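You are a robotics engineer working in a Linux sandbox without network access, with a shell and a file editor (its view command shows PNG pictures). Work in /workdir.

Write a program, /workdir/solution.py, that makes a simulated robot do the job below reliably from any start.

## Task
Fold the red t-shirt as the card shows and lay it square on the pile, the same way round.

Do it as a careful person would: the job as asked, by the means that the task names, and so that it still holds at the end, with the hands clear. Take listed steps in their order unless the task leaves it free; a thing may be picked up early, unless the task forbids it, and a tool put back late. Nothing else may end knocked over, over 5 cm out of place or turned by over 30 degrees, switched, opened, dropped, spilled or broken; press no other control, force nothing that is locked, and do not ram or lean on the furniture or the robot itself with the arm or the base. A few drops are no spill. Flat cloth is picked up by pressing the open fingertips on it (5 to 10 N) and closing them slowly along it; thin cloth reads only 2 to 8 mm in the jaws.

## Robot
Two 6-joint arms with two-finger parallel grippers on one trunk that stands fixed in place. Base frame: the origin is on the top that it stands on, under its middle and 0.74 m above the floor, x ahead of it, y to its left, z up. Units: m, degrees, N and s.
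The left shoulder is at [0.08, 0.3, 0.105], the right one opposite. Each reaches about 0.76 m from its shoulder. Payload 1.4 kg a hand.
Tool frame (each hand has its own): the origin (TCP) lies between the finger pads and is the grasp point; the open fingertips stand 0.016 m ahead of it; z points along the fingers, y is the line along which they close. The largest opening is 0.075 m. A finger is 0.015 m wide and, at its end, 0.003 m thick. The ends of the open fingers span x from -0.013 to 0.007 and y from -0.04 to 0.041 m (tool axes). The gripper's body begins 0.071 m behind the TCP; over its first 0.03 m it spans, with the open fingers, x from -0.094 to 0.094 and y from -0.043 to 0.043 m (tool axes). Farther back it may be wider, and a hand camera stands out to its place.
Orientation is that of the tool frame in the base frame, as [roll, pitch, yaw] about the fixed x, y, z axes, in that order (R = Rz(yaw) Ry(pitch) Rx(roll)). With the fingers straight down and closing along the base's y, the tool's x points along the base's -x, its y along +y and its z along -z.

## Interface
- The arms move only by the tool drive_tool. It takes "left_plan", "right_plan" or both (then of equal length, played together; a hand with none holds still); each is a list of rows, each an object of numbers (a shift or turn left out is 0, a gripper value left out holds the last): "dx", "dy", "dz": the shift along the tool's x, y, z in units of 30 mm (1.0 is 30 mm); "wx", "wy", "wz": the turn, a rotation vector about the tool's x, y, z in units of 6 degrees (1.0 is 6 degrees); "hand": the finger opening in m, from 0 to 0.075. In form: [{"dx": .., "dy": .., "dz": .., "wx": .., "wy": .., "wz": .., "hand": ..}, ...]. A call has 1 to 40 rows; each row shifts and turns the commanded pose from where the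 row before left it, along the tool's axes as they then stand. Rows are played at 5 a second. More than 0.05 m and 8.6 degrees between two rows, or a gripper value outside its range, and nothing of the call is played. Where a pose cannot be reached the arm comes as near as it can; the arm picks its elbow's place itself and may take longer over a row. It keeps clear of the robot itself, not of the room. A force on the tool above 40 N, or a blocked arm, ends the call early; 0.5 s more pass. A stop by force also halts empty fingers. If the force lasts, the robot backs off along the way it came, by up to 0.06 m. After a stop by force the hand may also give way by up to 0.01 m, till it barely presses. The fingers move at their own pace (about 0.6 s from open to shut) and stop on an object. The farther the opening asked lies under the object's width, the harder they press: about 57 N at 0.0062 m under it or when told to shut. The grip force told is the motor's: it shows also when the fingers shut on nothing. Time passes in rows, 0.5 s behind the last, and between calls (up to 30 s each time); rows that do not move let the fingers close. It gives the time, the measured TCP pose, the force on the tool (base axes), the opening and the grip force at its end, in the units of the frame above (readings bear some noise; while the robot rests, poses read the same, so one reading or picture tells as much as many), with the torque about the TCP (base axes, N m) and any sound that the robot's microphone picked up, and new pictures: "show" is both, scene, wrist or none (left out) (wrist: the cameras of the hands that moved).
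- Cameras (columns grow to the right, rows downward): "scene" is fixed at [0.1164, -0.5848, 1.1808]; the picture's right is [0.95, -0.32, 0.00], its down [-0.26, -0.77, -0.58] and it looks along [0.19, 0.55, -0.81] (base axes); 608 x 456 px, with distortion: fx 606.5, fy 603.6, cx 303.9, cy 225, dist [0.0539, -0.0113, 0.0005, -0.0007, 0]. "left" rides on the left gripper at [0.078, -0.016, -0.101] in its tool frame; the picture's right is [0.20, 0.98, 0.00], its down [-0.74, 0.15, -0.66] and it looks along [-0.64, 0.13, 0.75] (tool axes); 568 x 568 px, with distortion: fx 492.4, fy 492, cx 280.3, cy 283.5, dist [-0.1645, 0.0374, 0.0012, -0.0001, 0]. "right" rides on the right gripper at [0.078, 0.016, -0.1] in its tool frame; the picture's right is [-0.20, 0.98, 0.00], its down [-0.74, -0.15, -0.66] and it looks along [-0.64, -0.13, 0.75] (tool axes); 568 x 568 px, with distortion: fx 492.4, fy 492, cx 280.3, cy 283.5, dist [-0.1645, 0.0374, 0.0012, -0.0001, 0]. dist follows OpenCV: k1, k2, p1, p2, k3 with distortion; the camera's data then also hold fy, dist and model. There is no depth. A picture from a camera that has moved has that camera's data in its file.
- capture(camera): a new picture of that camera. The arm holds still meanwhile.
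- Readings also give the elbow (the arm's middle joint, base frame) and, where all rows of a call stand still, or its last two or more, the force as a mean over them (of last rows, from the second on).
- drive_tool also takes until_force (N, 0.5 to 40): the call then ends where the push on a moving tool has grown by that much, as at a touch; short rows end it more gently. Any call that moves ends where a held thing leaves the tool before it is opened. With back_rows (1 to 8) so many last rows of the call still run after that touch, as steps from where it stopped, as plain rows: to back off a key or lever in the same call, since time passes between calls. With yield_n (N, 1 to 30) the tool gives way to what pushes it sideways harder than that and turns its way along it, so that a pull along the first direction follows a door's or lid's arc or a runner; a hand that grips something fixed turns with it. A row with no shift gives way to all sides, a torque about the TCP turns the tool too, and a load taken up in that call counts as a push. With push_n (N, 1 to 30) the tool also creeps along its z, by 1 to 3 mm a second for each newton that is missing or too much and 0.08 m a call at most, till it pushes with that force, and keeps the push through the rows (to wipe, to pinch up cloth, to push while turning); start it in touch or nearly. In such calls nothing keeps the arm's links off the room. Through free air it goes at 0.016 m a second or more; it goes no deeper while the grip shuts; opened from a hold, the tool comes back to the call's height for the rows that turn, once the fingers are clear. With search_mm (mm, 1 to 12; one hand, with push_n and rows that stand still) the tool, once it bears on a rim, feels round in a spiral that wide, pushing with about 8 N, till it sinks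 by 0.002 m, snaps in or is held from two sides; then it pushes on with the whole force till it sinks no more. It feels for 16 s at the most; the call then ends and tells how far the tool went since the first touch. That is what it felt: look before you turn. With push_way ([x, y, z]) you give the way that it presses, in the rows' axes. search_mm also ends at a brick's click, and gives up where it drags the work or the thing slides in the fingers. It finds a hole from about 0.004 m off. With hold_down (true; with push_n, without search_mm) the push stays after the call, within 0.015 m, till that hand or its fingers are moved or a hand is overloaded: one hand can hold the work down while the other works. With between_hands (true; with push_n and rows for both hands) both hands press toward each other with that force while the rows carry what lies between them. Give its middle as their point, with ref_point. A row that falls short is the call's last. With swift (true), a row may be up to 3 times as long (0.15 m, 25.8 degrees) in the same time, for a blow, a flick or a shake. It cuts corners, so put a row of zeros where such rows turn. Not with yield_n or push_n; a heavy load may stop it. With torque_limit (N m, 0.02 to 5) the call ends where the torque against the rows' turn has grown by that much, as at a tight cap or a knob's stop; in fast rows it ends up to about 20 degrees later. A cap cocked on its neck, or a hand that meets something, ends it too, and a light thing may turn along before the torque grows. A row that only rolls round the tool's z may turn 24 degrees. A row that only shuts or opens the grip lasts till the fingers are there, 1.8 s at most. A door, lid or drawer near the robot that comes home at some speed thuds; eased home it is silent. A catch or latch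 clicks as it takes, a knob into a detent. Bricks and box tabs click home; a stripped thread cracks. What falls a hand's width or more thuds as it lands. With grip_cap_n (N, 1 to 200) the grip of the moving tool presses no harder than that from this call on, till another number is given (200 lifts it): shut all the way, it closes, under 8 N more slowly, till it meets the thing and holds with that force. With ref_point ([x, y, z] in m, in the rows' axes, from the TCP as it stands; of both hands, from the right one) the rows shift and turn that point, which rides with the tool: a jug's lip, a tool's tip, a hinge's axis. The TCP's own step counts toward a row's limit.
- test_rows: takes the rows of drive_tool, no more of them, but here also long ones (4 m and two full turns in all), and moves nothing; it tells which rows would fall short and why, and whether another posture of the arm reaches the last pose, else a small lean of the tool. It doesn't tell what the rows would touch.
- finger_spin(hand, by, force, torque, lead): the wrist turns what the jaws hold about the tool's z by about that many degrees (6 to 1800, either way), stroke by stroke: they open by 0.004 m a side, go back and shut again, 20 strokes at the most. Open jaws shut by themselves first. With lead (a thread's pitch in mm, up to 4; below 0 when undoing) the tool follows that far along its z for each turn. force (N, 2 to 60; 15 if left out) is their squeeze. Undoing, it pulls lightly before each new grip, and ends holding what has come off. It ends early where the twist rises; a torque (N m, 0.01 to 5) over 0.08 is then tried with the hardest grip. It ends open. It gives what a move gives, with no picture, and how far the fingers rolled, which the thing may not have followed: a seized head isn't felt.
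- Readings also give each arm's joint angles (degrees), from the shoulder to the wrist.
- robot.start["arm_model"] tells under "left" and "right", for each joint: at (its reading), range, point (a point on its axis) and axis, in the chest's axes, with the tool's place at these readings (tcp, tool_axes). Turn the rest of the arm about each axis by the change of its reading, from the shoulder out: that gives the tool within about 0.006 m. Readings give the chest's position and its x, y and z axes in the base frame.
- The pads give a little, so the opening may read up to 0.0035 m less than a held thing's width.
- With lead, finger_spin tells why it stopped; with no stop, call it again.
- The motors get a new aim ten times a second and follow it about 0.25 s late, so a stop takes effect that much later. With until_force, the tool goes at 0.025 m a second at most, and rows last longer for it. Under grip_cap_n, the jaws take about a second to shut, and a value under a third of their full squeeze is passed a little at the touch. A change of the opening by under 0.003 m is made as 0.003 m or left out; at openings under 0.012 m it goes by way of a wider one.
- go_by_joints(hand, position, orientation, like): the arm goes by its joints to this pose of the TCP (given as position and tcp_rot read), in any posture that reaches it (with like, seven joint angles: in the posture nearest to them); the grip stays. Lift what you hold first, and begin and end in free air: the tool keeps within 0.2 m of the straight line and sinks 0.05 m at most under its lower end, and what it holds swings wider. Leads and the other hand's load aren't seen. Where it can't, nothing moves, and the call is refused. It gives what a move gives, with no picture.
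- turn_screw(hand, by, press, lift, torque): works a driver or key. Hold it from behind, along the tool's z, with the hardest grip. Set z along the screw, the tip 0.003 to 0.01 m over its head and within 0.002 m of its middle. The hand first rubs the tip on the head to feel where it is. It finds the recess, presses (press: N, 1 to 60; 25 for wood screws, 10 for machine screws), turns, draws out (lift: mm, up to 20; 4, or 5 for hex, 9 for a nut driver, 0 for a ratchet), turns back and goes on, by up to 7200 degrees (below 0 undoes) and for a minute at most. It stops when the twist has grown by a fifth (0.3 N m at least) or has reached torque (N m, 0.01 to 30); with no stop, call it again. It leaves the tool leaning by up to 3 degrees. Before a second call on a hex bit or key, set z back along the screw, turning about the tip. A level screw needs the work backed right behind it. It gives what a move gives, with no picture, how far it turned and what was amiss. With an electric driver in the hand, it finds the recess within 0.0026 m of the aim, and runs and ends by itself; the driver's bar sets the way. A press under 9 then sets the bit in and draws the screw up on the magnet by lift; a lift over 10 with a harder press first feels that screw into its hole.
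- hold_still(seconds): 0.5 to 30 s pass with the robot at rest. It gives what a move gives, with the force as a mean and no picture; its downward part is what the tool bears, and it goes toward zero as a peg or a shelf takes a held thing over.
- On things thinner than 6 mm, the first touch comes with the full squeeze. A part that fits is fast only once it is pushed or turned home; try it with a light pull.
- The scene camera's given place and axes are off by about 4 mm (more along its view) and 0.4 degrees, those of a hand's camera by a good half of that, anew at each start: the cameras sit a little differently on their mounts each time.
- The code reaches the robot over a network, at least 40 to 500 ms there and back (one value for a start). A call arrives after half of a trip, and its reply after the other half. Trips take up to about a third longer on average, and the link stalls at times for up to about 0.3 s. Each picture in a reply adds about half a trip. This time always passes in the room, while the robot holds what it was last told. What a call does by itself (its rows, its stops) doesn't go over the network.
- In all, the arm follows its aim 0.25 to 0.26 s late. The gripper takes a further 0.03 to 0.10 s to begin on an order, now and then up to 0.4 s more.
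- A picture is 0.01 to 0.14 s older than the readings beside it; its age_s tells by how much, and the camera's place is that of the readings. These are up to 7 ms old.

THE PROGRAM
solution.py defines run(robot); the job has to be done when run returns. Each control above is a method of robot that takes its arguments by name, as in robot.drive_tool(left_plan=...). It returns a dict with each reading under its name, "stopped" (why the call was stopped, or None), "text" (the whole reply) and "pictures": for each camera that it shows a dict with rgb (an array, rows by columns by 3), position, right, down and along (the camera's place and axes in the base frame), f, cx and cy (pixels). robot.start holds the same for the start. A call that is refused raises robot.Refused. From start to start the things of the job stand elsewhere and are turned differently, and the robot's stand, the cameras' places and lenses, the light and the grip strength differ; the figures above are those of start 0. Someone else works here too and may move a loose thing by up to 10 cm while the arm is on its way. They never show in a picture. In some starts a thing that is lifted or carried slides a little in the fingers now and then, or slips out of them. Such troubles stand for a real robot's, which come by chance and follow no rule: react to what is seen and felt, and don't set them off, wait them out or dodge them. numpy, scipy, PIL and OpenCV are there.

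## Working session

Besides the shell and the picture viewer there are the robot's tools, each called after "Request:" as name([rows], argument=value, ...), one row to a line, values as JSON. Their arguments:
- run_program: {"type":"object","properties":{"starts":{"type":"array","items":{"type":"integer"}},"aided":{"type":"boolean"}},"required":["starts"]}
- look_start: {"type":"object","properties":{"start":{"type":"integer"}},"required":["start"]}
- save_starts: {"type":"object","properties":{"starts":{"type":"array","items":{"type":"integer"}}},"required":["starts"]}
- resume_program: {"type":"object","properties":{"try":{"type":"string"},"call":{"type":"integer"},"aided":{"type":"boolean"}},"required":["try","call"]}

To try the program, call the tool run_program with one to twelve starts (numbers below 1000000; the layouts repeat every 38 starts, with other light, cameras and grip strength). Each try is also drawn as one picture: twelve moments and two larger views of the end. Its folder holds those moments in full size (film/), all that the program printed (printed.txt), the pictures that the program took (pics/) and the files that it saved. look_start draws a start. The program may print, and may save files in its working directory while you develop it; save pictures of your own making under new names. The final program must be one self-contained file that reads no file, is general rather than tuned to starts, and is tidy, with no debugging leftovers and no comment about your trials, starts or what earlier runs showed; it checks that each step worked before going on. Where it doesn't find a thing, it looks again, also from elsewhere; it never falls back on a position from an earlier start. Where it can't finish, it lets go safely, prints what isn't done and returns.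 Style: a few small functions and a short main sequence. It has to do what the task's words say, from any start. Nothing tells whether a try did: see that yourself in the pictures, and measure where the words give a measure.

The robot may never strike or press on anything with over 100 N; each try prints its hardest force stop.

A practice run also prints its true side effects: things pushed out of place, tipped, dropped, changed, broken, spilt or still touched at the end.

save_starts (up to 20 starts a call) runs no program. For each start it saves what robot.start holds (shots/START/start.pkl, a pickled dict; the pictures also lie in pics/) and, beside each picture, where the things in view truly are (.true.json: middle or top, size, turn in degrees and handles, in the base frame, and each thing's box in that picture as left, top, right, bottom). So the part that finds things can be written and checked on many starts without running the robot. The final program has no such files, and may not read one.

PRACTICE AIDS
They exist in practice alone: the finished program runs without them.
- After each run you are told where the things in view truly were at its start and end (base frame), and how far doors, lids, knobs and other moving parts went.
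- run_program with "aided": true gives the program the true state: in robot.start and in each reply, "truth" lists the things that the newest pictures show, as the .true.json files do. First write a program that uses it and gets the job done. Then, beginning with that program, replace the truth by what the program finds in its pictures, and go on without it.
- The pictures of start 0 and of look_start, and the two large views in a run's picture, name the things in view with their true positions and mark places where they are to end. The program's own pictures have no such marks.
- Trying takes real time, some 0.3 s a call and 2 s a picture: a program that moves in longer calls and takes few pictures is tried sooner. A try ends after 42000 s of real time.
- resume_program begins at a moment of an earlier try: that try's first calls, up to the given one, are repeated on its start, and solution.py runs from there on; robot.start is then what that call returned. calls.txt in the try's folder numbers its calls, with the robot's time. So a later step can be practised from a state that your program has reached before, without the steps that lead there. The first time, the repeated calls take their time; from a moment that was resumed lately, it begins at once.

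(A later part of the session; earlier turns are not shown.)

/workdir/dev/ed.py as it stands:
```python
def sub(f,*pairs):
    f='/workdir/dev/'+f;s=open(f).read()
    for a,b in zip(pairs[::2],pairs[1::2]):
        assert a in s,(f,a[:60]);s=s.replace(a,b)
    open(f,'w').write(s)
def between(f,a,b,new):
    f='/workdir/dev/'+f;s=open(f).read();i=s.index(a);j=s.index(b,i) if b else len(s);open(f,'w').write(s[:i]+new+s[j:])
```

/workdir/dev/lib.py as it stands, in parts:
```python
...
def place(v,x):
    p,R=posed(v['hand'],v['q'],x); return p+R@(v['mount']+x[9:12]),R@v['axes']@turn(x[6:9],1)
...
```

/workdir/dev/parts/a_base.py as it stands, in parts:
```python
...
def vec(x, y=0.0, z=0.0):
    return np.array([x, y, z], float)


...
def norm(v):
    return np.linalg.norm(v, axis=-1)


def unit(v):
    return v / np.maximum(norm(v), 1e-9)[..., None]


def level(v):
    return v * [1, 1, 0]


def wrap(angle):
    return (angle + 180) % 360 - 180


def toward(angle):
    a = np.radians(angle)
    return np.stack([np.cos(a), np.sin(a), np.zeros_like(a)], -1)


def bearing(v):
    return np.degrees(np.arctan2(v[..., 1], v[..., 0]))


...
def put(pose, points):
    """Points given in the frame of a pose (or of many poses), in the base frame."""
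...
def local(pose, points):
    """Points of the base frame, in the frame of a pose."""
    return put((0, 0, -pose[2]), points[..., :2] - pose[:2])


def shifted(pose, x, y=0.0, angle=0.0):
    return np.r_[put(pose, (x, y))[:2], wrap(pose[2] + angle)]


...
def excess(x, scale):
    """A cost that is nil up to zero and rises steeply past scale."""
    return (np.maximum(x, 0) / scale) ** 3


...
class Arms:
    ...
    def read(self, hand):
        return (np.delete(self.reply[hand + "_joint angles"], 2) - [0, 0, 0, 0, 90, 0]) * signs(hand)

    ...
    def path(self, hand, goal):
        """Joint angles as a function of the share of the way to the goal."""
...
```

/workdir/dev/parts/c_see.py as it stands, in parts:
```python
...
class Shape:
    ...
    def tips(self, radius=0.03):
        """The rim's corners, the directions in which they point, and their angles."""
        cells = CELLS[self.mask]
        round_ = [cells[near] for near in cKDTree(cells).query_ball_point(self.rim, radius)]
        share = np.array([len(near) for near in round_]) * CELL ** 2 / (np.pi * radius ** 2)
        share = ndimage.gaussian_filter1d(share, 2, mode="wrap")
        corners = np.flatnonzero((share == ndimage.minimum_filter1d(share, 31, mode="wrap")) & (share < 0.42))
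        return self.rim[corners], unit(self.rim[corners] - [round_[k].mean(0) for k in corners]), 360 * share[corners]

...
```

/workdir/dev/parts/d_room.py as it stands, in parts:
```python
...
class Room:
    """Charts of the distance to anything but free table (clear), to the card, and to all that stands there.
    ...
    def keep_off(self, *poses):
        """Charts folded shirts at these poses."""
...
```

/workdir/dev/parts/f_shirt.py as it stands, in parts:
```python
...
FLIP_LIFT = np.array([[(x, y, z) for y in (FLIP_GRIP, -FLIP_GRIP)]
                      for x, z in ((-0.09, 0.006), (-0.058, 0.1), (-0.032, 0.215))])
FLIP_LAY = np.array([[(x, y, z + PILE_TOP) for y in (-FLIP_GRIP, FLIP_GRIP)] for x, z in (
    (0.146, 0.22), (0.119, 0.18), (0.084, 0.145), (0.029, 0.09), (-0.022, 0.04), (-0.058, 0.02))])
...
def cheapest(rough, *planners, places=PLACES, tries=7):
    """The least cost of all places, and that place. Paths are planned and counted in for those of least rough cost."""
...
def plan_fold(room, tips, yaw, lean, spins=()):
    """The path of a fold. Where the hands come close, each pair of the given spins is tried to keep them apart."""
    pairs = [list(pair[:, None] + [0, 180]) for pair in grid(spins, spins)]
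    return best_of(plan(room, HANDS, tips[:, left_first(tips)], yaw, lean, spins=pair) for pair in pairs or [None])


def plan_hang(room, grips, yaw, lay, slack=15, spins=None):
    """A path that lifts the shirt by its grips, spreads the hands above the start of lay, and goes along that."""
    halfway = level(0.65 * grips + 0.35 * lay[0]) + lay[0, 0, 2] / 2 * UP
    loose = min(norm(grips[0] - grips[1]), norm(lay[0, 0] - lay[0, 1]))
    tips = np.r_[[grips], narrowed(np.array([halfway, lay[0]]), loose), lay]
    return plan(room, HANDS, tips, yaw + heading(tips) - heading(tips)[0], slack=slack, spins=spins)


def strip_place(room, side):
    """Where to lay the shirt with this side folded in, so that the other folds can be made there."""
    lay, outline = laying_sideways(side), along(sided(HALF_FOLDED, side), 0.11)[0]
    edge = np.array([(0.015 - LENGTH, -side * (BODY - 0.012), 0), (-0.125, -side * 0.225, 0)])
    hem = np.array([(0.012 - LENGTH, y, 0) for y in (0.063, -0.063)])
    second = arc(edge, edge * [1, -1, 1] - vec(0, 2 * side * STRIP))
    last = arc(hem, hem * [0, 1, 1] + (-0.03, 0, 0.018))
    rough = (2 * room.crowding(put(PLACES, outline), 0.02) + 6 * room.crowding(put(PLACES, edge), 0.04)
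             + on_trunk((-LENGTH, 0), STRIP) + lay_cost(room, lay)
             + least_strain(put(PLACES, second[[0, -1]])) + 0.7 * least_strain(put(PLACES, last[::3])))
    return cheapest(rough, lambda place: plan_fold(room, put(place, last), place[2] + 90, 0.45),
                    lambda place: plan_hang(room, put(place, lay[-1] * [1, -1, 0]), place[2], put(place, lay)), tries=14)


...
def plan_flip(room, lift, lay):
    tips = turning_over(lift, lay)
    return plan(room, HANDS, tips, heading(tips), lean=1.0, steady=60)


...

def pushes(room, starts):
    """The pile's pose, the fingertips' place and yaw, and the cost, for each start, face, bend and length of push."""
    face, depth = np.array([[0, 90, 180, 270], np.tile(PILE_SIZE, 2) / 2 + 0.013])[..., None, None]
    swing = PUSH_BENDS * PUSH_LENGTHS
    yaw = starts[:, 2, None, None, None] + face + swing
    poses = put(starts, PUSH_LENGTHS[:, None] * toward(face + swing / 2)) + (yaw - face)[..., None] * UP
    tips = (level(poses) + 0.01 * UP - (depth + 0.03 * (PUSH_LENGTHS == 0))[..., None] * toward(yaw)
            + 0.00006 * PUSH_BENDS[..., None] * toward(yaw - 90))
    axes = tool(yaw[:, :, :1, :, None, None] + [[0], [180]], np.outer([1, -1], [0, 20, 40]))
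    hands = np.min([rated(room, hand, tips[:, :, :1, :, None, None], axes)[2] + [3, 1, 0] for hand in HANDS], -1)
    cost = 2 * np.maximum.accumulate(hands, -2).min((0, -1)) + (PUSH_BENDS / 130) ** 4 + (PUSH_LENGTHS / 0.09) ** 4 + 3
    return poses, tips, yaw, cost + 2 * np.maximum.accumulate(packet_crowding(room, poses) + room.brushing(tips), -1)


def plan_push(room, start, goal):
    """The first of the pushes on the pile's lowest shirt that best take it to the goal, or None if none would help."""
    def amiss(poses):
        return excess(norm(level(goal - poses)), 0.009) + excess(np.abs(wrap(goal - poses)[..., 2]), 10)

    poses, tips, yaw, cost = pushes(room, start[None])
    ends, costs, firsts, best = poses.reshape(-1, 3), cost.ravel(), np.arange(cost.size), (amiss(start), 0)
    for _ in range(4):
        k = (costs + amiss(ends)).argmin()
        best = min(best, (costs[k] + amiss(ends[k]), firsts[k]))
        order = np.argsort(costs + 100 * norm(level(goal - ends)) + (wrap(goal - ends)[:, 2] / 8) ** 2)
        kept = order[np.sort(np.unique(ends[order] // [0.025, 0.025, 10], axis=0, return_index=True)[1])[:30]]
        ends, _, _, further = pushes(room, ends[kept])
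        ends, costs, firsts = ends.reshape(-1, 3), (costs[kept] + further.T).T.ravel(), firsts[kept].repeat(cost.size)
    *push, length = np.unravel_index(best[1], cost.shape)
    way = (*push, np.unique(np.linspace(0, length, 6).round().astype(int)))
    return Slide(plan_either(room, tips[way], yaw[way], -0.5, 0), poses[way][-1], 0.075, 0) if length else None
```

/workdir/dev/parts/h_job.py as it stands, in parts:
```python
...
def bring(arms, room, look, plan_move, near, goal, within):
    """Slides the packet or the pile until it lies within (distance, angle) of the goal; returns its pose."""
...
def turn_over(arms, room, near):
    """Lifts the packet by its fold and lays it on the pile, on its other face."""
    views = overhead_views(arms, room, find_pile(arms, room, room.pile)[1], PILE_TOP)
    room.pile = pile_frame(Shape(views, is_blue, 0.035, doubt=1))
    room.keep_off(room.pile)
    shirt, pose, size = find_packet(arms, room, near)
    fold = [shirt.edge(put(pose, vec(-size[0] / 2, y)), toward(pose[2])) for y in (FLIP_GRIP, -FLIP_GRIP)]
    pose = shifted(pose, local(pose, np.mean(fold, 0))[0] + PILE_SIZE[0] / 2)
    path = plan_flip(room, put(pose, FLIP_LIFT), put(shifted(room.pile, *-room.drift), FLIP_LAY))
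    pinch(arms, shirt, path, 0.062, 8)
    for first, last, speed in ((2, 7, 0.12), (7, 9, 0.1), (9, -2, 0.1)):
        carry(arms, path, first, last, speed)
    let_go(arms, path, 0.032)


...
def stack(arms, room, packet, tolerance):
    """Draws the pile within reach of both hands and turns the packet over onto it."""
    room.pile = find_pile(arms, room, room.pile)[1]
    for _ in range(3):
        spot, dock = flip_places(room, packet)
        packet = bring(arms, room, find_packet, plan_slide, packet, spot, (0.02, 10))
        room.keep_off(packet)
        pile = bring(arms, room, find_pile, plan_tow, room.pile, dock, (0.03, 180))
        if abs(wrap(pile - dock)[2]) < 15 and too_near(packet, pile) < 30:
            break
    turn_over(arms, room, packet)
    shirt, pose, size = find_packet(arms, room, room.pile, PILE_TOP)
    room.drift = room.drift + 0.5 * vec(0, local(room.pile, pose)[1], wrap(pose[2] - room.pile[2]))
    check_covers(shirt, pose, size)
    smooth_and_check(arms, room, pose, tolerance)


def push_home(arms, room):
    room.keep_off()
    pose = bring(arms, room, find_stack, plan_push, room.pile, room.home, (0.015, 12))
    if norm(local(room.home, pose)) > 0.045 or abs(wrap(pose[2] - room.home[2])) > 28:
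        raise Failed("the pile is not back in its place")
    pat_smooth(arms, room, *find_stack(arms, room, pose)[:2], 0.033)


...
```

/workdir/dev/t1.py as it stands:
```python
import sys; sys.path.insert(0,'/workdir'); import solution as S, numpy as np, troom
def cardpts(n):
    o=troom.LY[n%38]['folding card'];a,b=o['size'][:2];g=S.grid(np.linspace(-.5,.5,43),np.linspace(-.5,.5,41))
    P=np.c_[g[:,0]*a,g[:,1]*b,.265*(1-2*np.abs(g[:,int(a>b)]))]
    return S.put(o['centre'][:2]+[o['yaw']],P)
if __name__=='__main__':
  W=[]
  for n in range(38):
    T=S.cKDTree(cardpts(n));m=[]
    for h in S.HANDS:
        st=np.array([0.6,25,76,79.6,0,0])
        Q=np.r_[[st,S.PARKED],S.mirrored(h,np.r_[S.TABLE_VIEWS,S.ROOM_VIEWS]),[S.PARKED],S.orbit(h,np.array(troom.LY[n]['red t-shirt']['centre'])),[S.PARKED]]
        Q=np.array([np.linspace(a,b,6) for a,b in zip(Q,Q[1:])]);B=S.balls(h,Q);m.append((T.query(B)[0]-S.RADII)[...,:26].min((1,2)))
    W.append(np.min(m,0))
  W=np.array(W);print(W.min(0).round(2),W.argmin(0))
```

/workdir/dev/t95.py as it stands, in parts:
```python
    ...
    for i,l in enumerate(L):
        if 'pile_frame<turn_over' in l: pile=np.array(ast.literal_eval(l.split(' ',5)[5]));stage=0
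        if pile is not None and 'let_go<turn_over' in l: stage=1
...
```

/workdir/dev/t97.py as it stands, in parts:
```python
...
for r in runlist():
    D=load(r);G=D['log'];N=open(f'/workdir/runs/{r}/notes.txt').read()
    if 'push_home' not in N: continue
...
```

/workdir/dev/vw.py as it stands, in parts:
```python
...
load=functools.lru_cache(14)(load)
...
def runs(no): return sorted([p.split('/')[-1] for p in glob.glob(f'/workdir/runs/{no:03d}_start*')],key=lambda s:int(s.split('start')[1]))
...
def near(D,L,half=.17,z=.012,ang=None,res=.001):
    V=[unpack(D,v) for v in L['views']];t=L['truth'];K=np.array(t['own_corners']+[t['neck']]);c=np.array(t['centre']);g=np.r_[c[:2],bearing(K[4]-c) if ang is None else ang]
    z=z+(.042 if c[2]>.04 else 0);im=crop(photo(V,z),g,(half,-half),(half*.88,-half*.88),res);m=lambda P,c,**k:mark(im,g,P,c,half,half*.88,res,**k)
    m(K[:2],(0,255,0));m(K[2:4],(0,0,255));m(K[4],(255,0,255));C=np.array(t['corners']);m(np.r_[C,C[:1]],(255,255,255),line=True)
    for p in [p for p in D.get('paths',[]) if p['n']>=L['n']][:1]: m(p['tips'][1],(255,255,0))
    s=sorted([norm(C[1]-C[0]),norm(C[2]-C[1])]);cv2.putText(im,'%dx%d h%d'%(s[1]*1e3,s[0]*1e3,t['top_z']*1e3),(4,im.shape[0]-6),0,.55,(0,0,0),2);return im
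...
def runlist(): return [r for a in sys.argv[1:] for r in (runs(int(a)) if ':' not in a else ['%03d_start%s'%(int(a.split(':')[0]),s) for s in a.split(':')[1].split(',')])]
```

```bash
cd /workdir/dev; grep -E "flip_places" ../runs/049_start29[57]/notes.txt | cut -c1-150; cat x_pile.py; for s in 290 292 293 294 296 298 299 300 301; do python t47.py 49 $s | cut -c1-125; grep -E "flip_places|plan_push" ../runs/049_start$s/notes.txt | cut -c1-100; done
```

```text
../runs/049_start295/notes.txt:    flip_places<stack [0.235, -0.045, 0.0] [0.32, 0.22, 155.994]
../runs/049_start297/notes.txt:    flip_places<stack [0.235, -0.03, -22.5] [0.404, 0.127, 149.687]
../runs/049_start297/notes.txt:    flip_places<stack [0.25, -0.09, 7.5] [0.398, 0.124, 148.391]
../runs/049_start297/notes.txt:    flip_places<stack [0.248, -0.092, 8.14] [0.379, 0.126, 147.621]
def run(robot):
    _STATE['scene'] = ('slide',)
    try:
        arms = Arms(robot); room = prepare(arms)
        side = min(room.strips, key=lambda s: room.strips[s][0])
        spot, dock = flip_places(room, shifted(room.strips[side][1], -0.11))
        shirt = survey(arms, room)
        Room.open_spot = lambda s: level(spot) + 0.04 * unit(level(spot - dock))
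        with may_miss(arms):
            heap_up(arms, room, shirt, CELLS[shirt.depth > shirt.depth.max() - 0.005], 0)
        room.keep_off(spot)
        p = bring(arms, room, find_pile, plan_tow, room.pile, dock, (0.035, 180)); print('dock', dock.round(3), p.round(3))
        room.keep_off()
        p = bring(arms, room, find_pile, plan_push, p, room.home, (0.015, 12)); print('home', room.home.round(3), p.round(3))
    except Exception: _tb.print_exc(limit=-3, file=_sys.stdout)
    finally: save()
== 290
 #197 l tow  face -90 [-39, 12] [-281, 23] blue [-238, 13, 5] yel [-236, 12, 4] at [458, 152, 163] y-b [-4, 14, -3]
 #288 l push face -90 [-142, -11] [8, -6] blue [107, -7, -7] yel [90, -4, -4] at [496, 252, 156] y-b [-12, -1, 0]
 #302 l push face -90 [-133, -13] [19, -25] blue [116, 7, 5] yel [112, 5, 3] at [537, 361, 161] y-b [-12, -6, -2]
    flip_places<stack [0.235, -0.045, 0.0] [0.447, 0.148, 159.057]
    plan_push<bring [0.465, 0.14, 164.024] [0.548, 0.368, 159.382] [0.502, 0.255, 160.424]
    plan_push<bring [0.506, 0.248, 154.424] [0.548, 0.368, 159.382] [0.547, 0.36, 165.224]
== 292
 #181 r tow  face -90 [-33, 10] [-470, -94] blue [-430, -84, 29] yel [-438, -78, 29] at [263, -154, 10] y-b [14, -2, -3]
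 #268 l push face -90 [-127, 14] [13, 24] blue [107, -13, -11] yel [101, -14, -8] at [269, -262, -1] y-b [11, 4, 0]
 #288 r push face -90 [-125, 14] [29, 29] blue [123, -9, -13] yel [129, -9, -12] at [258, -385, -14] y-b [11, -2, 1]
 #306 r push face -90 [-125, 15] [14, 22] blue [116, -2, -7] yel [112, -3, -7] at [228, -497, -21] y-b [11, 2, 1]
 #320 r push face -90 [-125, 12] [-11, 11] blue [87, 5, -1] yel [86, 5, -1] at [201, -580, -22] y-b [12, 3, 1]
    flip_places<stack [0.25, 0.18, -172.5] [0.261, -0.148, 11.569]
    plan_push<bring [0.274, -0.159, 10.909] [0.201, -0.588, -18.37] [0.286, -0.266, 1.189]
    plan_push<bring [0.28, -0.27, 0.589] [0.201, -0.588, -18.37] [0.266, -0.389, -13.811]
    plan_push<bring [0.268, -0.396, -13.211] [0.201, -0.588, -18.37] [0.238, -0.5, -19.691]
    plan_push<bring [0.236, -0.509, -21.211] [0.201, -0.588, -18.37] [0.205, -0.587, -21.211]
== 293
 #310 l tow  face -90 [-36, 19] [-296, 1] blue [-256, -7, 13] yel [-253, -9, 12] at [458, 150, 168] y-b [-5, 13, -3]
 #403 r push face -90 [-141, -2] [-1, 14] blue [93, -8, -10] yel [85, -7, -9] at [488, 238, 159] y-b [-8, 5, -1]
 #417 l push face -90 [-139, -2] [-13, 5] blue [86, -2, -5] yel [81, 0, -5] at [521, 317, 154] y-b [-12, 2, -1]
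 #431 l push face -90 [-141, -9] [-27, -5] blue [74, 3, 3] yel [73, 2, 4] at [551, 385, 157] y-b [-12, 1, 0]
    flip_places<stack [0.235, -0.045, 0.0] [0.447, 0.149, 166.649]
    plan_push<bring [0.461, 0.141, 172.378] [0.547, 0.39, 156.585] [0.484, 0.246, 162.658]
    plan_push<bring [0.485, 0.233, 161.138] [0.547, 0.39, 156.585] [0.518, 0.323, 158.258]
    plan_push<bring [0.517, 0.31, 157.098] [0.547, 0.39, 156.585] [0.548, 0.388, 159.618]
== 294
 #49 l tow  face 90 [-31, 15] [-233, 84] blue [-203, 78, 1] yel [-201, 78, 2] at [541, 435, 159] y-b [-7, 10, -2]
 #225 l tow  face -90 [-35, 10] [-330, 42] blue [-288, 42, 12] yel [-288, 42, 12] at [398, 181, 171] y-b [-6, 10, -2]
    flip_places<stack [0.295, -0.06, 7.5] [0.4, 0.173, 170.158]
== 296
 #51 l tow  face 90 [-29, -20] [-128, -65] blue [-106, -45, 1] yel [-105, -44, 1] at [552, 418, 135] y-b [-1, 13, -3]
 #228 l tow  face -90 [-37, 8] [-332, -103] blue [-296, -99, 21] yel [-302, -95, 21] at [413, 139, 156] y-b [-8, 11, -3]
 #323 l push face -90 [-126, 0] [0, -24] blue [95, -10, -1] yel [89, -10, 1] at [467, 221, 155] y-b [-11, 4, -1]
    flip_places<stack [0.265, -0.09, 22.5] [0.406, 0.142, 156.081]
    plan_push<bring [0.432, 0.14, 148.958] [0.501, 0.315, 135.194] [0.475, 0.225, 157.598]
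== 298
 #214 l tow  face -90 [-18, 9] [-281, -79] blue [-256, -60, 37] yel [-264, -58, 36] at [433, 147, 166] y-b [-5, 13, -3]
 #301 r push face -90 [-134, -21] [-55, -11] blue [37, -6, -3] yel [32, -5, -2] at [448, 181, 163] y-b [-7, 9, -2]
 #316 l push face -90 [-128, -17] [28, -2] blue [105, -29, -24] yel [91, -19, -21] at [506, 273, 139] y-b [-20, -2, 1]
 #332 l push face -90 [-123, -15] [27, -12] blue [107, -17, -10] yel [116, -18, -11] at [589, 343, 129] y-b [-13, 4, 0]
 #348 l push face -90 [-124, -16] [-70, -20] blue [21, -4, -2] yel [24, -2, -2] at [608, 353, 127] y-b [-12, 7, 0]
    flip_places<stack [0.235, -0.045, 0.0] [0.446, 0.146, 161.641]
    plan_push<bring [0.457, 0.14, 167.126] [0.606, 0.365, 131.535] [0.47, 0.186, 161.366]
    plan_push<bring [0.472, 0.179, 164.086] [0.606, 0.365, 131.535] [0.523, 0.288, 146.086]
    plan_push<bring [0.525, 0.27, 139.206] [0.606, 0.365, 131.535] [0.606, 0.358, 135.606]
    plan_push<bring [0.604, 0.339, 128.366] [0.606, 0.365, 131.535] [0.623, 0.354, 130.526]
    plan_push<bring [0.624, 0.346, 127.806] [0.606, 0.365, 131.535] None
== 299
 #231 l tow  face -90 [-34, 14] [-275, -50] blue [-240, -40, 33] yel [-242, -37, 32] at [419, 173, 167] y-b [-4, 14, -3]
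    flip_places<stack [0.235, -0.015, -7.5] [0.421, 0.169, 165.693]
== 300
 #196 r tow  face 180 [-21, 14] [-409, -262] blue [-382, -238, 59] yel [-388, -254, 59] at [342, -91, 94] y-b [6, 13, -3]
    flip_places<stack [0.31, 0.195, -22.5] [0.335, -0.088, 94.768]
== 301
 #306 l tow  face -90 [-34, 18] [-349, -3] blue [-313, -10, 15] yel [-311, -10, 14] at [431, 138, 158] y-b [-7, 13, -3]
 #417 r push face -90 [-136, -8] [-45, -4] blue [53, -3, -2] yel [49, -2, -1] at [463, 183, 156] y-b [-9, 10, -2]
 #433 l push face -90 [-132, -6] [-6, -6] blue [94, -9, -7] yel [79, -6, -6] at [509, 265, 149] y-b [-17, -2, -1]
 #447 l push face -90 [-134, -11] [-7, -16] blue [92, -8, 0] yel [92, -7, -1] at [563, 340, 149] y-b [-18, -2, -2]
 #463 l push face -90 [-131, -13] [-29, -15] blue [70, 0, 1] yel [70, 0, 1] at [599, 400, 150] y-b [-18, -2, -2]
    flip_places<stack [0.25, -0.06, 0.0] [0.424, 0.142, 154.407]
    plan_push<bring [0.45, 0.128, 157.905] [0.601, 0.403, 144.974] [0.474, 0.183, 154.305]
    plan_push<bring [0.473, 0.179, 154.905] [0.601, 0.403, 144.974] [0.516, 0.265, 152.025]
    plan_push<bring [0.518, 0.259, 148.145] [0.601, 0.403, 144.974] [0.567, 0.342, 151.025]
    plan_push<bring [0.573, 0.336, 149.505] [0.601, 0.403, 144.974] [0.608, 0.399, 151.665]
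```

```bash
cd /workdir/dev; head -20 ld.py; cat > t98.py <<'E'
from vw import *
import vw,re,ast,time
src=open('parts/f_shirt.py').read();src=src[src.index('def pushes'):]
def variant(*subs):
    s=src
    for a,b in zip(subs[::2],subs[1::2]): assert a in s,a;s=s.replace(a,b)
    g=dict(vars(vw));exec(s,g);return g
VS=[variant(),variant('[..., 2]), 10)','[..., 2]), 7)'),variant('[..., 2]), 10)','[..., 2]), 7)','0.009) +','0.01) +','[:, 2] / 8)','[:, 2] / 5)')]
for r in runlist():
    D=load(r);L=[l for l in open(f'/workdir/runs/{r}/notes.txt') if 'plan_push' in l]
    room=Room.__new__(Room);room.__dict__.update(D['room']);room.keep_off()
    for l in (L[0],L[-1]):
        a,b=[np.array(ast.literal_eval(x)) for x in re.findall(r'\[.*?\]',l)][:2]
        for g in VS:
            p=a;o=[]
            for _ in range(8):
                if norm(level(p-b))<.015 and abs(wrap(p-b)[2])<12: break
                m=g['plan_push'](room,p,b)
                if m is None: break
                o.append('%s%d/%d(%d)'%(m.path.hands[0][0],90*round(bearing(local(p,m.end))/90),norm(level(m.end-p))*1e3,m.path.cost.max()));p=m.end
            print(r[-3:],int(norm(level(p-b))*1e3),int(wrap(p-b)[2]),*o)
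        print()
E
python t98.py 49:295,297,296
```

```text
import sys,pickle,time,glob; sys.path.insert(0,'/workdir/dev')
exec(''.join(open(f).read() for f in sorted(glob.glob('/workdir/dev/parts/*.py'))))
from util import mont
import troom
def load(run):
    D=pickle.load(open(f'/workdir/runs/{run}/log.pkl','rb'))
    if 'optics' not in D: D['optics']={h:optics([{'rgb':cv2.imdecode(l['pics'][h]['rgb'],-1)} for l in D['log'][:42] if h in l['pics']][:17]) for h in HANDS}
    return D
def unpack(D,v):
    v={**v,'rgb':cv2.imdecode(v['rgb'],-1)}
    if 'hand' in v: v['eye'],v['axes']=camera_pose(v,D['errors'][v['hand']]);v.update(D['optics'][v['hand']])
    return v
def tours(D,name,k=1): return [unpack(D,v) for l in D['log'] if l['names'][0]=='tour' and name in l['names'][k:] for c,v in l['pics'].items() if c in HANDS]
def oldview(v): return {**v,'eye':np.array(v['position']),'axes':np.array([v['right'],v['down'],v['along']]).T,'unhidden':v['free']}
def photo(views,z=0.004,power=4):
    t=w=0
    for v in views:
        d=np.minimum(cv2.distanceTransform(np.pad(v['unhidden'].astype(np.uint8),1),cv2.DIST_L2,3)[1:-1,1:-1],150)/150
        k=from_above(v,d,z)[...,None]**power;t=t+from_above(v,v['rgb'],z)*k;w=w+k
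    return (t/(w+1e-9)).astype(np.uint8)
295 15 20 l-90/108(0) l-90/119(0)
295 9 0 l-90/108(0) l0/60(1) l-90/132(0)
295 6 5 l-90/120(0) l0/59(1) l-90/96(0)

295 34 17
295 34 17
295 34 17

297 6 21 l180/23(0) r-90/120(0)
297 7 6 r-90/84(0) l90/60(0) r-90/107(0)
297 9 12 l90/60(0) r-90/95(0) l-90/84(0)

297 10 25
297 10 25
297 10 25

296 15 19 r-90/84(0) l-90/60(0) l-90/48(0)
296 25 13 l-90/132(0) l-90/47(0)
296 26 11 l-90/132(0) l-90/47(0)

296 15 19 r-90/84(0) l-90/60(0) l-90/48(0)
296 25 13 l-90/132(0) l-90/47(0)
296 26 11 l-90/132(0) l-90/47(0)
```

```bash
cd /workdir/dev; python - <<'E'
from vw import *
for r in runs(49):
    D=load(r);G=D['log'];n0=[l['n'] for l in G if 'turn_over' in l['names']]
    if not n0: continue
    o=[];last=None
    for l in G:
        if l['n']<n0[-1]: continue
        if l['names'][0]=='press_on' and not l['pics']: o.append('pat' if 'pat_smooth' in l['names'] else 'push')
        t=[t for t in l['truth'] or [] if t['name'].startswith('red')] if l['pics'] else []
        if t:
            z=int(round((t[0]['top_z']-.042)*1e3))
            if z!=last: o.append(z);last=z
    print(r,*o);load.cache_clear()
E
head -c 600 ../runs/049_start290/calls.txt; ls ../runs/049_start290/pics | head -5; cat ../runs/049_start290/pics/$(ls ../runs/049_start290/pics | grep left.json | sed -n 3p)
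```

```text
049_start290 46 pat 40 pat pat 39 pat 37 pat push 49 46 47 44 push pat 38 pat 35
049_start292 39 pat 37 pat 36 pat push 43 44 45 39 push 38 push 37 push 43 44 43 39 pat 38 pat 34 pat 32 pat
049_start293 45 pat 40 pat pat 37 pat pat 36 push 40 39 40 42 44 36 push push 42 47 45 38 pat 36 pat pat 34
049_start294 49 pat 46 pat 43 pat 38 pat pat 34
049_start295 42 pat 40 pat pat 39 pat 32 pat push push 39 44 47 48 40 push 47 50 51 52 51 42 pat 33 pat 32
049_start296 50 pat 45 pat 44 pat 41 pat 39 pat push
049_start297 47 pat 42 pat 39 pat pat pat push push 48 49 50 51 45 pat 43 pat 37 pat
049_start298 41 pat 38 pat push 45 46 45 39 push 51 55 56 57 58 45 push 50 52 54 56 46 push 49 51 45 pat pat 37
049_start299 45
049_start300 40 pat 37 pat 36 pat pat pat pat pat 34 pat
049_start301 52 pat 48 pat 46 pat 41 pat pat 40 push 42 43 40 push 47 48 52 43 push 49 51 50 44 push 49 48 49 48 50 44 pat 37 pat pat pat
1 1.8 s drive_tool
2 4.7 s drive_tool
3 6.5 s drive_tool
4 8.2 s drive_tool
5 9.9 s drive_tool
6 11.8 s drive_tool
7 14.2 s drive_tool
8 16.1 s drive_tool
9 17.6 s drive_tool
10 19.2 s drive_tool
11 21.1 s drive_tool
12 23.6 s drive_tool
13 26.3 s drive_tool
14 28.2 s drive_tool
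15 29.9 s drive_tool
16 31.7 s drive_tool
17 33.5 s drive_tool
18 35.9 s drive_tool
19 37.7 s drive_tool
20 39.4 s drive_tool
21 41.0 s drive_tool
22 42.8 s drive_tool
23 45.2 s drive_tool
24 48.0 s drive_tool
25 49.6 s drive_tool
26 51.2 s drive_tool
27 52.8 s drive_tool
28 54.6 s drive_tool
29 56.4 s drive_tool
30 58000_left.json
000_left.png
000_right.json
000_right.png
000_scene.json
{"position": [0.3491, 0.1518, 0.4584], "right": [-0.9552, -0.2904, -0.0564], "down": [-0.2755, 0.9427, -0.1881], "along": [0.1078, -0.1641, -0.9806], "f": 492.4, "cx": 280.3, "cy": 283.5, "fy": 492.0, "dist": [-0.1645, 0.0374, 0.0012, -0.0001, 0], "model": "radial", "age_s": 0.026}
```

```bash
cd /workdir/dev; cp -r parts old1/parts_049; cat > /tmp/e1.py <<'E'
from ed import *
sub('parts/f_shirt.py',
 "excess(norm(level(goal - poses)), 0.009) + excess(np.abs(wrap(goal - poses)[..., 2]), 10)", "excess(norm(level(goal - poses)), 0.009) + excess(np.abs(wrap(goal - poses)[..., 2]), 7)",
 "(wrap(goal - ends)[:, 2] / 8) ** 2", "(wrap(goal - ends)[:, 2] / 6) ** 2")
sub('parts/c_see.py',
 "        return self.rim[corners], unit(self.rim[corners] - [round_[k].mean(0) for k in corners]), 360 * share[corners]",
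 "        return self.rim[corners], unit(self.rim - [near.mean(0) for near in round_])[corners], 360 * share[corners]")
sub('parts/h_job.py',
 '''    """Lifts the packet by its fold and lays it on the pile, on its other face."""''',
 '''    """Lifts the packet by its fold and lays it on the pile, on its other face. It hangs a little beyond the hands."""''',
 "    path = plan_flip(room, put(pose, FLIP_LIFT), put(shifted(room.pile, *-room.drift), FLIP_LAY))\n",
 "    aim = shifted(room.pile, *-room.drift - vec(0.01 * toward(room.pile[2])[0]))\n    path = plan_flip(room, put(pose, FLIP_LIFT), put(aim, FLIP_LAY))\n",
 "vec(0, local(room.pile, pose)[1], wrap", "vec(*local(room.pile, pose)[:2], wrap",
 '''def push_home(arms, room):
    room.keep_off()
    pose = bring(arms, room, find_stack, plan_push, room.pile, room.home, (0.015, 12))
    if norm(local(room.home, pose)) > 0.045 or abs(wrap(pose[2] - room.home[2])) > 28:
''','''def push_home(arms, room):
    """Pushes the pile back to its place, aiming a little past it since its lowest shirt lags."""
    room.keep_off()
    goal = room.home + 0.01 * unit(level(room.home - room.pile))
    pose = bring(arms, room, find_stack, plan_push, room.pile, goal, (0.015, 12))
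    if norm(local(goal, pose)) > 0.04 or abs(wrap(pose[2] - goal[2])) > 25:
''')
E
PYTHONPATH=. python /tmp/e1.py; cat all4.sh; cat dry.py | head -80
```

```text
export OMP_NUM_THREADS=1 OPENBLAS_NUM_THREADS=1
(K=2 python3 fk4.py ${1:-0 1 2 3 5 7 8 13 14 15 16 17 18 22 23 24 27 29 30 32 36 37} > /tmp/a.txt 2>&1 &  python3 fk4.py ${2:-4 9 20 33 28 6 31 10 25 12 19 21 11f 26f 34f} > /tmp/b.txt 2>&1; wait); cat /tmp/a.txt /tmp/b.txt | sed 's/The shirt is folded and lies on the pile.//; s/t [0-9]* calls [0-9]* cpu [0-9]* |//; s/aside //; s/Not done.*//' | tr '\n' ' ' | sed 's/==/\n/g' | tr -s ' \t' ' ' | cut -c1-220
from job import *
import job,sv
class D:
    def go(s,*a,**k):
        for st in a:
            o=[(h[0],st[h][0].round(3),st[h][1][:,2].round(2),st[h][1][:,1].round(1)) for h in HANDS if isinstance(st.get(h),tuple)]
            if o and k.get('tag') not in('close',) and (k.get('tag')!='down' or 'press' in st): print(k.get('tag'),*[x for y in o for x in y])
    def solve(s,h,p,R): return reach(h,p,R)
    last={'left_opening':1,'right_opening':1}
def setup(n):
    b=troom.LY[n]['folded blue t-shirt'];return troom.true_room(n),np.r_[b['centre'][:2],b['yaw']+90]
```

```bash
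cd /workdir/dev; cat fk4.py; sed -n 1,200p fake.py | cut -c1-220
```

```text
# dry run of the parts with ideal silhouettes: python3 fk4.py layouts...
exec(open("/workdir/dev/ld.py").read())
import fake as F0,os
from t1 import cardpts
S={};G=globals()
def poly_mask(P):
    m=np.zeros(CELLS.shape[:2],np.uint8);cv2.fillPoly(m,[((CORNER-np.asarray(P)[:,1::-1])/CELL).round().astype(np.int32)],1);return m>0
def votes(views,test,z):
    m=poly_mask(S['poly'] if test is not is_blue else put(S['pile'],PILE_OUTLINE))
    if test is is_red and S.get('up'): c=np.mean(S['poly'],0);m&=norm(level(CELLS-c))>.025
    return 3.*m,3.*~m
def collar_marks(pile,pose): return -abs(wrap(pose[2]-S['pile'][2]))
def calibrate(arms): return [],[]
def true_init(s,views,pairs,earlier):
    n=S['n'];t=troom.LY[n];X,Y=CELLS[...,0],CELLS[...,1];off=((X-Y)/2**.5>troom.ED[n][1]) if n in troom.ED else (X<-.05)|(X>.66)
    o=t['wash basket'] if 'wash basket' in t else None;basket=poly_mask(put(o['centre'][:2]+[o['yaw']],box(*o['size'][:2]))) if o else off&False
    card=card_heights(cardpts(n));robot=(np.hypot(X,Y)<.05)|((X<.1)&(np.abs(np.abs(Y)-.3)<.1))
    s.free=~off&~basket&(card==0)&~robot;s.fixed=np.maximum(card,LOW_THING*basket);s.from_card=-depth_in(card>0);s.pile,s.home,s.doubted=S['pile'],None,vec(0);s.keep_off(s.pile);S['room']=s
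Room.__init__=true_init
HALF=np.array(NECK[3:]+[(-.11,.24),(-.192,.195),(-.185,BODY),(-.42,BODY)]);TEE=np.r_[HALF,HALF[:0:-1]*[1,-1]]
def hook(name,f):
    g=G[name]
    def w(*a,**k): r=g(*a,**k);f(r,a);S['polys'].append(S['poly']);return r
    G[name]=w
def frame_of(r): r=S['path'].tips[-3];return np.r_[r.mean(0)[:2],bearing(r[0]-r[1])-90]
def s1(r,a): S['poly']=put(frame_of(r),[(.28,.155),(.1,.155),(0,.22),(0,-.22),(.1,-.155),(.28,-.155)])
def s2(r,a): T=TEE.copy();T[T[:,0]<-.4,0]=-S['L'];S['poly']=put(shifted(frame_of(r),S['L']-BITE),T);S['up']=S['flip'];S['txt']+=' L%.2f'%S['L']
_fl=flat_lay
def flat_lay(*a): l=_fl(*a);S['L']=norm(level(l[0]-l[-1]))[0]+BITE;return l
def s3(r,a): S['poly']=put(a[1].strips[a[-1]][1],sided(HALF_FOLDED,a[-1]));S['up']=not S['up']
def s4(r,a): S['poly']=put(shifted(r,-.22),box(.44,.19))
def s5(r,a): S['late']=1;S['poly']=put(r,box(.22,.18))
def s6(r,a):
    e=S['end']
    if S['what']=='slide': S['poly']=put(e,box(.22,.18))
    else:
        S['pile']=e
        if S['what']=='push': S['poly']=put(e,box(.22,.18))
        else: S['txt']+='T%.2f,%d'%(norm((e-S['room'].home)[:2]),wrap(e-S['room'].home)[2])
def s7(r,a): S['poly']=put(S['pile'],box(.22,.18));S['up']=True;S['txt']+='F'
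for k,f in zip('lay_by_corners lay_by_hem lay_over fold_second_side fold_hem slide turn_over'.split(),(s1,s2,s3,s4,s5,s6,s7)): hook(k,f)
def _pl(name):
    g=G['plan_'+name]
    def w(*a): r=g(*a);S['end']=r and r.end;S['what']=name;S['txt']+=' p'*bool(r and not r.force);return r
    G['plan_'+name]=w;return w
[_pl(k) for k in ('slide','tow','push')]
def pat_smooth(*a): return False
def collar_offset(*a): return 0
_so=spread_out
def spread_out(*a): S['what']='';return _so(*a)
TOLERANCES=[.02];Room.drift=vec(0)
def tighten(arms,path,k,lag): w=norm(path.tips[4,0]-path.tips[4,1])+.016;arms.go(path.step(k,width=w));return w
_press=press_on
def press_on(arms,shirt,path,*a): S['path']=path;S['txt']+=' %d'%path.cost.sum();os.environ.get('V') and path.cost.sum()>30 and print(path.hands,path.cost.round(),path.tips[[1,-3]].round(2).tolist(),[(joints_for(h,path.tips[1,i],path.axes[1,i])[0].round(),own_gap(balls(h,joints_for(h,path.tips[1,i],path.axes[1,i])[0])).round(3)) for i,h in enumerate(path.hands)]);_press(arms,shirt,path,*a)
Arms.holds=lambda s,h:s.reply[h+'_opening']<.001
class Fake(F0.Fake):
    def drive_tool(s,left_plan=None,right_plan=None,swift=False,show='none'):
        P={h+'_plan':p for h,p in zip(HANDS,(left_plan,right_plan)) if p};f=sys._getframe(3);f=f.f_back if f.f_code.co_name=='travel' else f;tag=f.f_code.co_name+'<'+f.f_back.f_code.co_name
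        for i in range(len(list(P.values())[0])):
            r=F0.Fake.drive_tool(s,**{k:p[i:i+1] for k,p in P.items()},swift=swift,show=show);s.t-=.7
            if 'room' in S:
                B={h:balls(h,s_q(s,h)) for h in HANDS};worse=lambda k,d:d<-.004 and S['bad'].__setitem__(k,min(d,S['bad'].get(k,0)))
                w='%d:%s%s'%(len(S['polys']),f.f_code.co_name[:5],'H'*(show=='wrist' and f.f_code.co_name=='press_on') or (f.f_locals.get('first','')))
                worse('ARMS'+w,gap(*B.values())-.009);os.environ.get('G') and gap(*B.values())<.03 and print(w,int(1e3*gap(*B.values())),end=', ');worse('LIM'+w,-.01*('LIMIT' in r['text']))
                for h in HANDS:
                    not S.get('late') and S['polys'] and f.f_code.co_name!='slide' and S.get('what')!='tow' and worse('TIP'+h[0]+w,S['room'].distance(s.p[h][0]+s.p[h][1]@TIP)-.026);worse('ROOM'+h[0]+w,S['room'].clearance(B[h]));worse('SELF'+h[0]+w,own_gap(B[h]))
                    if f.f_code.co_name in('park','tour') or w[-1]=='H': worse('LOW'+h[0]+w,(s.p[h][0]+s.p[h][1]@TIP)[2]-.08)
        s.t+=.7;s.calls=getattr(s,'calls',0)+1;return {**r,'text':''}
def s_q(s,h): p,R=s.p[h];return joints_for(h,p+R@TIP,R)[0]
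ims=[];lab=[]
for a in sys.argv[1:]:
    n=int(a.rstrip('f'));t=troom.LY[n];b=t['folded blue t-shirt'];r=t['red t-shirt'];S.clear();g=np.r_[r['centre'][:2],bearing(np.array(r['neck'])-r['centre'])]
    S.update(n=n,flip=a[-1]=='f',pile=np.r_[b['centre'][:2],b['yaw']+90],txt='',bad={},polys=[],poly=put(g,[(.12,.01),(.11,.03),(.06,.05),(0,.09),(-.06,.08),(-.11,.045),(-.085,.02),(-.085,-.04),(-.03,-.085),(0,-.08),(.02,-.11),(.05,-.08),(.06,-.03),(.12,-.02)]))
    R=Fake(n);c=time.process_time();print('==',a,end=' ');run(R);print('   t %.0f calls %d cpu %.0f'%(R.t,R.calls,time.process_time()-c),S['txt']+' end %d %d'%(1e3*norm(level(S['pile']-np.r_[b['centre'][:2],0])),wrap(S['pile'][2]-b['yaw']-90)),*['%s %d'%(k,v*1e3) for k,v in S['bad'].items()],sep=' | ')
    room=S['room'];im=np.dstack([90*room.free+40]*3).astype(np.uint8);im[...,2]=np.clip(im[...,2]+room.fixed*600,0,255)
    ims.append(paint(im,[np.r_[p,p[:1]] for p in S['polys']],crop=(.75,-.02,.7,-.3) if S['pile'][1]>0 else (.75,-.02,.3,-.7),scale=.7));lab.append(a)
mont(ims,5,'/workdir/tmp/t%s.png'%os.environ.get('K',''),lab)
# kinematic stand-in: python3 fake.py start
import sys,os,importlib.util; sys.path.insert(0,'/workdir/dev')
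from lib import *
import lib
lib.fit=lambda V:{h:np.zeros(15) for h in HANDS}
class Refused(Exception): pass
class Fake:
    Refused=Refused
    def __init__(s,n):
        s.start=pickle.load(open(f'/workdir/shots/{n%38}/start.pkl','rb')); s.t=0
        s.p={h:(np.array(s.start[h+'_position']),Rot.from_euler('xyz',s.start[h+'_tcp_rot'],degrees=True).as_matrix()) for h in HANDS}; s.o={h:0.075 for h in HANDS}
        s.T=list(pickle.load(open('/workdir/tmp/layouts.pkl','rb'))[n%38].values()); s.start['truth']=s.T
    def reply(s,txt='',pics=()):
        r=dict(time_s=s.t,stopped=None,text=txt,pictures={k:s.start['pictures'][k] for k in pics},truth=s.T)
        for h in HANDS:
            p,R=s.p[h];q,m=ik(h,p+R@TIP,R);g=SIDE[h];j=q*[-g,1,1,1,g,-g]+[0,0,0,0,90,0]
            r.update({h+'_joint angles':np.insert(j,2,0).tolist(),h+'_position':p.tolist(),h+'_contact_force':[0,0,0],h+'_opening':s.o[h]})
        return r
    def go_by_joints(s,**k): raise Refused("x")
    def drive_tool(s,left_plan=None,right_plan=None,swift=False,show='none',**k):
        P={h:p for h,p in zip(HANDS,(left_plan,right_plan)) if p}; txt=set()
        for i in range(len(list(P.values())[0])):
            for h in P:
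                w=P[h][i];p,R=s.p[h];d=np.array([w.get(a,0) for a in('dx','dy','dz')])*.03;a=np.array([w.get(a,0) for a in('wx','wy','wz')])*6.
                if np.linalg.norm(d)>0.05*(1+2*swift) or np.linalg.norm(a)>8.6*(1+2*swift): raise Refused(f'row {i} {h} {d} {a}')
                s.p[h]=(p+R@d,R@turn(a,1));s.o[h]=w.get('hand',s.o[h])
            B=[]
            for h in HANDS:
                q,m=ik(h,s.p[h][0]+s.p[h][1]@TIP,s.p[h][1]);B.append(balls(h,q))
                if m<-0.5: txt.add(h+' LIMIT')
                if selfgap(B[-1])<0: txt.add(h+' SELF')
            if gap(*B)<0: txt.add('ARMS')
            s.t+=0.2
        s.t+=0.7
        return s.reply('\n'.join(txt),{'none':[],'scene':['scene'],'wrist':list(P),'both':list(P)+['scene']}[show])
if __name__=='__main__':
  for n in map(int,sys.argv[1:]):
    d=f'/tmp/fake/000_start{n}';os.makedirs(d,exist_ok=True);os.chdir(d)
    sp=importlib.util.spec_from_file_location('sol','/workdir/solution.py');m=importlib.util.module_from_spec(sp);sp.loader.exec_module(m)
    F=Fake(n);m.run(F);print('start',n,'time',F.t)
```

```bash
cd /workdir/dev; cat > t99.py <<'E'
from vw import *
import vw,re,ast,time,os
src=open('parts/f_shirt.py').read();src=src[src.index('def pushes'):]
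if os.environ.get('OLD'): src=src.replace('[..., 2]), 7)','[..., 2]), 10)').replace('[:, 2] / 6)','[:, 2] / 8)')
g=dict(vars(vw));exec(src,g);R=[]
for r in runlist():
    N=open(f'/workdir/runs/{r}/notes.txt').read().split('\n');P=lambda l:[np.array(ast.literal_eval(x)) for x in re.findall(r'\[.*?\]',l)]
    A=[l for l in N if 'pile_frame<turn_over' in l]
    if not A: continue
    D=load(r);load.cache_clear();room=Room.__new__(Room);room.__dict__.update(D['room']);room.keep_off()
    a=P(A[0])[0];home=P([l for l in N if 'pile_frame<find_pile' in l][0])[0];b=home+.01*unit(level(home-a));o=[]
    for t in range(2):
        rg=np.random.default_rng(int(r[-3:])*7+t);p=a+rg.normal(0,1,3)*[.008,.008,3];k=0
        for k in range(9):
            if norm(level(p-b))<.015 and abs(wrap(p-b)[2])<12: break
            m=g['plan_push'](room,p,b)
            if m is None: break
            d=m.end-p;d[2]=wrap(d[2]);f=norm(d[:2])/.1;p=p+d*[*[rg.uniform(.8,1)]*2,1]+rg.normal(0,1,3)*[.005,.005,4]*f**.5
        R.append([k,norm(level(p-b))*1e3,abs(wrap(p-b)[2])]);o.append('%d:%d/%d'%tuple(R[-1]))
    print(r[-3:],int(wrap(a-b)[2]),*o,end=' | ',flush=True)
print('\n',np.mean(R,0).round(1),np.max(R,0).round())
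E
export OMP_NUM_THREADS=1 OPENBLAS_NUM_THREADS=1; (OLD=1 timeout 560 python t99.py 47 48 49 > /tmp/a.txt 2>&1 & timeout 560 python t99.py 47 48 49 > /tmp/b.txt 2>&1; wait); cat /tmp/a.txt; echo; cat /tmp/b.txt
```

```text
266 12 2:12/1 3:8/5 | 268 40 3:16/2 3:11/16 | 269 33 3:8/7 3:12/1 | 270 -14 3:8/5 2:5/8 | 271 15 2:14/14 2:21/9 | 272 7 1:19/13 1:25/19 | 273 9 3:8/1 3:10/1 | 274 10 2:13/9 2:3/0 | 275 12 3:5/3 4:5/5 | 276 11 2:7/15 1:12/0 | 277 31 5:12/6 5:12/8 | 278 14 3:15/1 3:14/8 | 279 42 4:4/4 3:7/7 | 280 19 3:10/0 3:13/6 | 282 48 3:22/9 3:21/3 | 283 42 3:12/6 4:7/10 | 284 30 4:8/5 3:12/3 | 285 10 4:12/8 3:6/5 | 286 2 5:7/2 5:8/2 | 287 20 5:4/1 5:10/3 | 288 28 4:6/3 3:4/6 | 289 18 3:7/4 2:5/5 | 290 3 3:10/9 2:14/1 | 292 29 6:12/3 5:8/1 | 293 12 3:10/3 4:10/6 | 294 12 4:26/10 2:16/19 | 295 38 3:7/14 3:10/20 | 296 19 3:14/12 3:31/15 | 297 44 3:15/18 3:13/10 | 298 34 4:2/2 4:9/2 | 299 31 2:14/3 4:15/8 | 300 58 6:4/6 5:5/9 | 301 13 5:11/3 3:9/7 | 
 [ 3.3 11.5  7. ] [ 6. 31. 21.]

266 12 2:12/1 3:7/2 | 268 40 3:16/2 3:13/13 | 269 33 3:7/4 3:12/1 | 270 -14 3:8/4 2:7/5 | 271 15 2:11/13 2:22/10 | 272 7 1:21/9 2:32/9 | 273 9 3:8/1 3:10/1 | 274 10 2:13/9 2:3/0 | 275 12 3:5/0 3:12/0 | 276 11 2:11/11 1:12/0 | 277 31 5:10/3 5:5/6 | 278 14 3:8/8 3:14/8 | 279 42 4:4/6 3:7/7 | 280 19 3:12/2 3:15/4 | 282 48 3:22/9 3:21/3 | 283 42 3:4/6 4:9/7 | 284 30 4:2/6 3:9/0 | 285 10 4:14/6 3:3/3 | 286 2 5:8/0 5:8/2 | 287 20 5:8/1 5:15/4 | 288 28 4:5/0 3:9/0 | 289 18 3:7/4 3:6/1 | 290 3 3:10/9 4:14/7 | 292 29 6:7/7 5:12/3 | 293 12 3:9/0 4:13/4 | 294 12 6:19/8 3:20/6 | 295 38 3:11/10 2:15/17 | 296 19 2:6/2 3:34/11 | 297 44 3:12/17 3:13/10 | 298 34 4:14/1 4:8/0 | 299 31 2:14/3 4:16/4 | 300 58 6:7/5 5:5/5 | 301 13 5:11/2 3:9/7 | 
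 [ 3.3 11.9  5.5] [ 6. 34. 18.]
```

```bash
cd /workdir/dev; cat parts/*.py > /tmp/final.py; awk 'length>120{print FILENAME": "FNR": "length}' parts/*.py; python - <<'E'
import ast,collections,re
s=open('/tmp/final.py').read();t=ast.parse(s)
use=collections.Counter(n.id for n in ast.walk(t) if isinstance(n,ast.Name) and isinstance(n.ctx,ast.Load))+collections.Counter(n.attr for n in ast.walk(t) if isinstance(n,ast.Attribute) and isinstance(n.ctx,ast.Load))
for n in ast.walk(t):
    if isinstance(n,(ast.FunctionDef,ast.ClassDef)) and not use[n.name] and n.name not in('run','__init__'): print('unused',n.name)
    if isinstance(n,ast.Attribute) and isinstance(n.ctx,ast.Store) and not use[n.attr]: print('attr',n.attr)
    if isinstance(n,ast.FunctionDef):
        L={m.id for m in ast.walk(n) if isinstance(m,ast.Name) and isinstance(m.ctx,ast.Load)}
        for a in [a.arg for a in n.args.args]+[m.id for m in ast.walk(n) if isinstance(m,ast.Name) and isinstance(m.ctx,ast.Store)]:
            if a not in L and a!='_': print('local',n.name,a)
for n in t.body:
    if isinstance(n,ast.Assign):
        for m in ast.walk(n):
            if isinstance(m,ast.Name) and isinstance(m.ctx,ast.Store) and not use[m.id]: print('const',m.id)
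print(sorted([(n.end_lineno-n.lineno+1,n.name) for n in ast.walk(t) if isinstance(n,ast.FunctionDef)])[-8:])
print([l for l in s.split('\n') if '#' in l and '-----' not in l])
E
timeout 570 bash all4.sh "31 29 30" "26f 34f 11"
```

```text
parts/f_shirt.py: 207: 121
[(17, 'plan_push'), (18, 'spread_out'), (19, 'flip_places'), (20, 'far_corners'), (20, 'fit'), (20, 'fit_errors'), (23, 'card_heights'), (32, 'plan')]
["# For each attempt, by how much the shirt's size and edges may differ from the pile's. The last is the task's limit.", "# Spread of an arm's errors: six joint offsets, the turn and the shift of its camera, the shift of its foot.", "# Length, half the body's width, half the folded width, and how much cloth a pinch at an edge takes.", '# The width of the flap that a side fold makes at the hem, and how far above the hem that fold is pinched.', "# The hands' way up from a packet's fold, and down onto the pile.", '# How much a push may turn the pile in a metre, and how long it may be.']

 31 3T0.15,0 23 11 L0.41 9 8 1 14 0 0T0.14,20 140F p 0 p 0 end 15 4 
 29 8 12 L0.41 11 11 1 13 0 0T0.23,40 211F p 0 p 0 end 14 12 
 30 14T0.07,0 45 12 L0.41 7 6 3 28 0 2T0.22,30 110F p 0 p 0 end 9 6 
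 26f 13 9 L0.41 5 1 17 0 0T0.44,30 108F p 0 p 0 p 0 p 0 end 3 0 | ARMS4:press -5 | ARMS4:pinch -5 
 34f 15 8 L0.41 4 6 16 0 0T0.43,60 115F p 0 p 1 p 2 p 2 end 5 3 | ROOMr7:press -8 | ROOMr7:pinch -8 
 11 19 12 L0.41 6 6 9 20 0 p p 1T0.14,17 0T0.45,30 109F p 3 p 0 p 0 p 0 p 0 end 13 1 
```

```bash
cd /workdir/dev; cat > /tmp/e2.py <<'E'
from ed import *
sub('parts/f_shirt.py',
'''    return cheapest(rough, lambda place: plan_fold(room, put(place, last), place[2] + 90, 0.45),
                    lambda place: plan_hang(room, put(place, lay[-1] * [1, -1, 0]), place[2], put(place, lay)), tries=14)''',
'''    return cheapest(rough, lambda place: plan_hang(room, put(place, lay[-1] * [1, -1, 0]), place[2], put(place, lay)),
                    lambda place: plan_fold(room, put(place, last), place[2] + 90, 0.45), tries=14)''')
E
PYTHONPATH=. python /tmp/e2.py; cat parts/*.py > ../solution.py; awk 'length>120' ../solution.py; python -c "
import sys;sys.path.insert(0,'/workdir');import solution"; df -h /workdir | tail -1; du -sh ../runs/049_start29[0-3] ../runs; grep -h "=== " ../runs/04[5-9]_start*/notes.txt | sed 's/at min.*//' | sort | uniq -c; grep -c "=== ATT" ../runs/04[0-9]_start*/notes.txt | grep -v ":[01]$"
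```

```text
/dev/vda        252G   14G   68G  17% /
117M	../runs/049_start290
81M	../runs/049_start291
134M	../runs/049_start292
158M	../runs/049_start293
11G	../runs
     41 === ATTEMPT 
      3 === FAILED row 1 steps farther than a row can; nothing moved
      2 === FAILED the first side is not folded in straight
     13 === FAILED the shirt does not lie square on the pile
      6 === FAILED the shirt on the pile is not neat
      1 === FAILED the shirt would not lie flat
../runs/040_start232/notes.txt:2
../runs/040_start233/notes.txt:2
../runs/040_start239/notes.txt:2
../runs/040_start262/notes.txt:3
../runs/047_start267/notes.txt:3
../runs/047_start271/notes.txt:2
../runs/047_start276/notes.txt:2
../runs/048_start284/notes.txt:2
```

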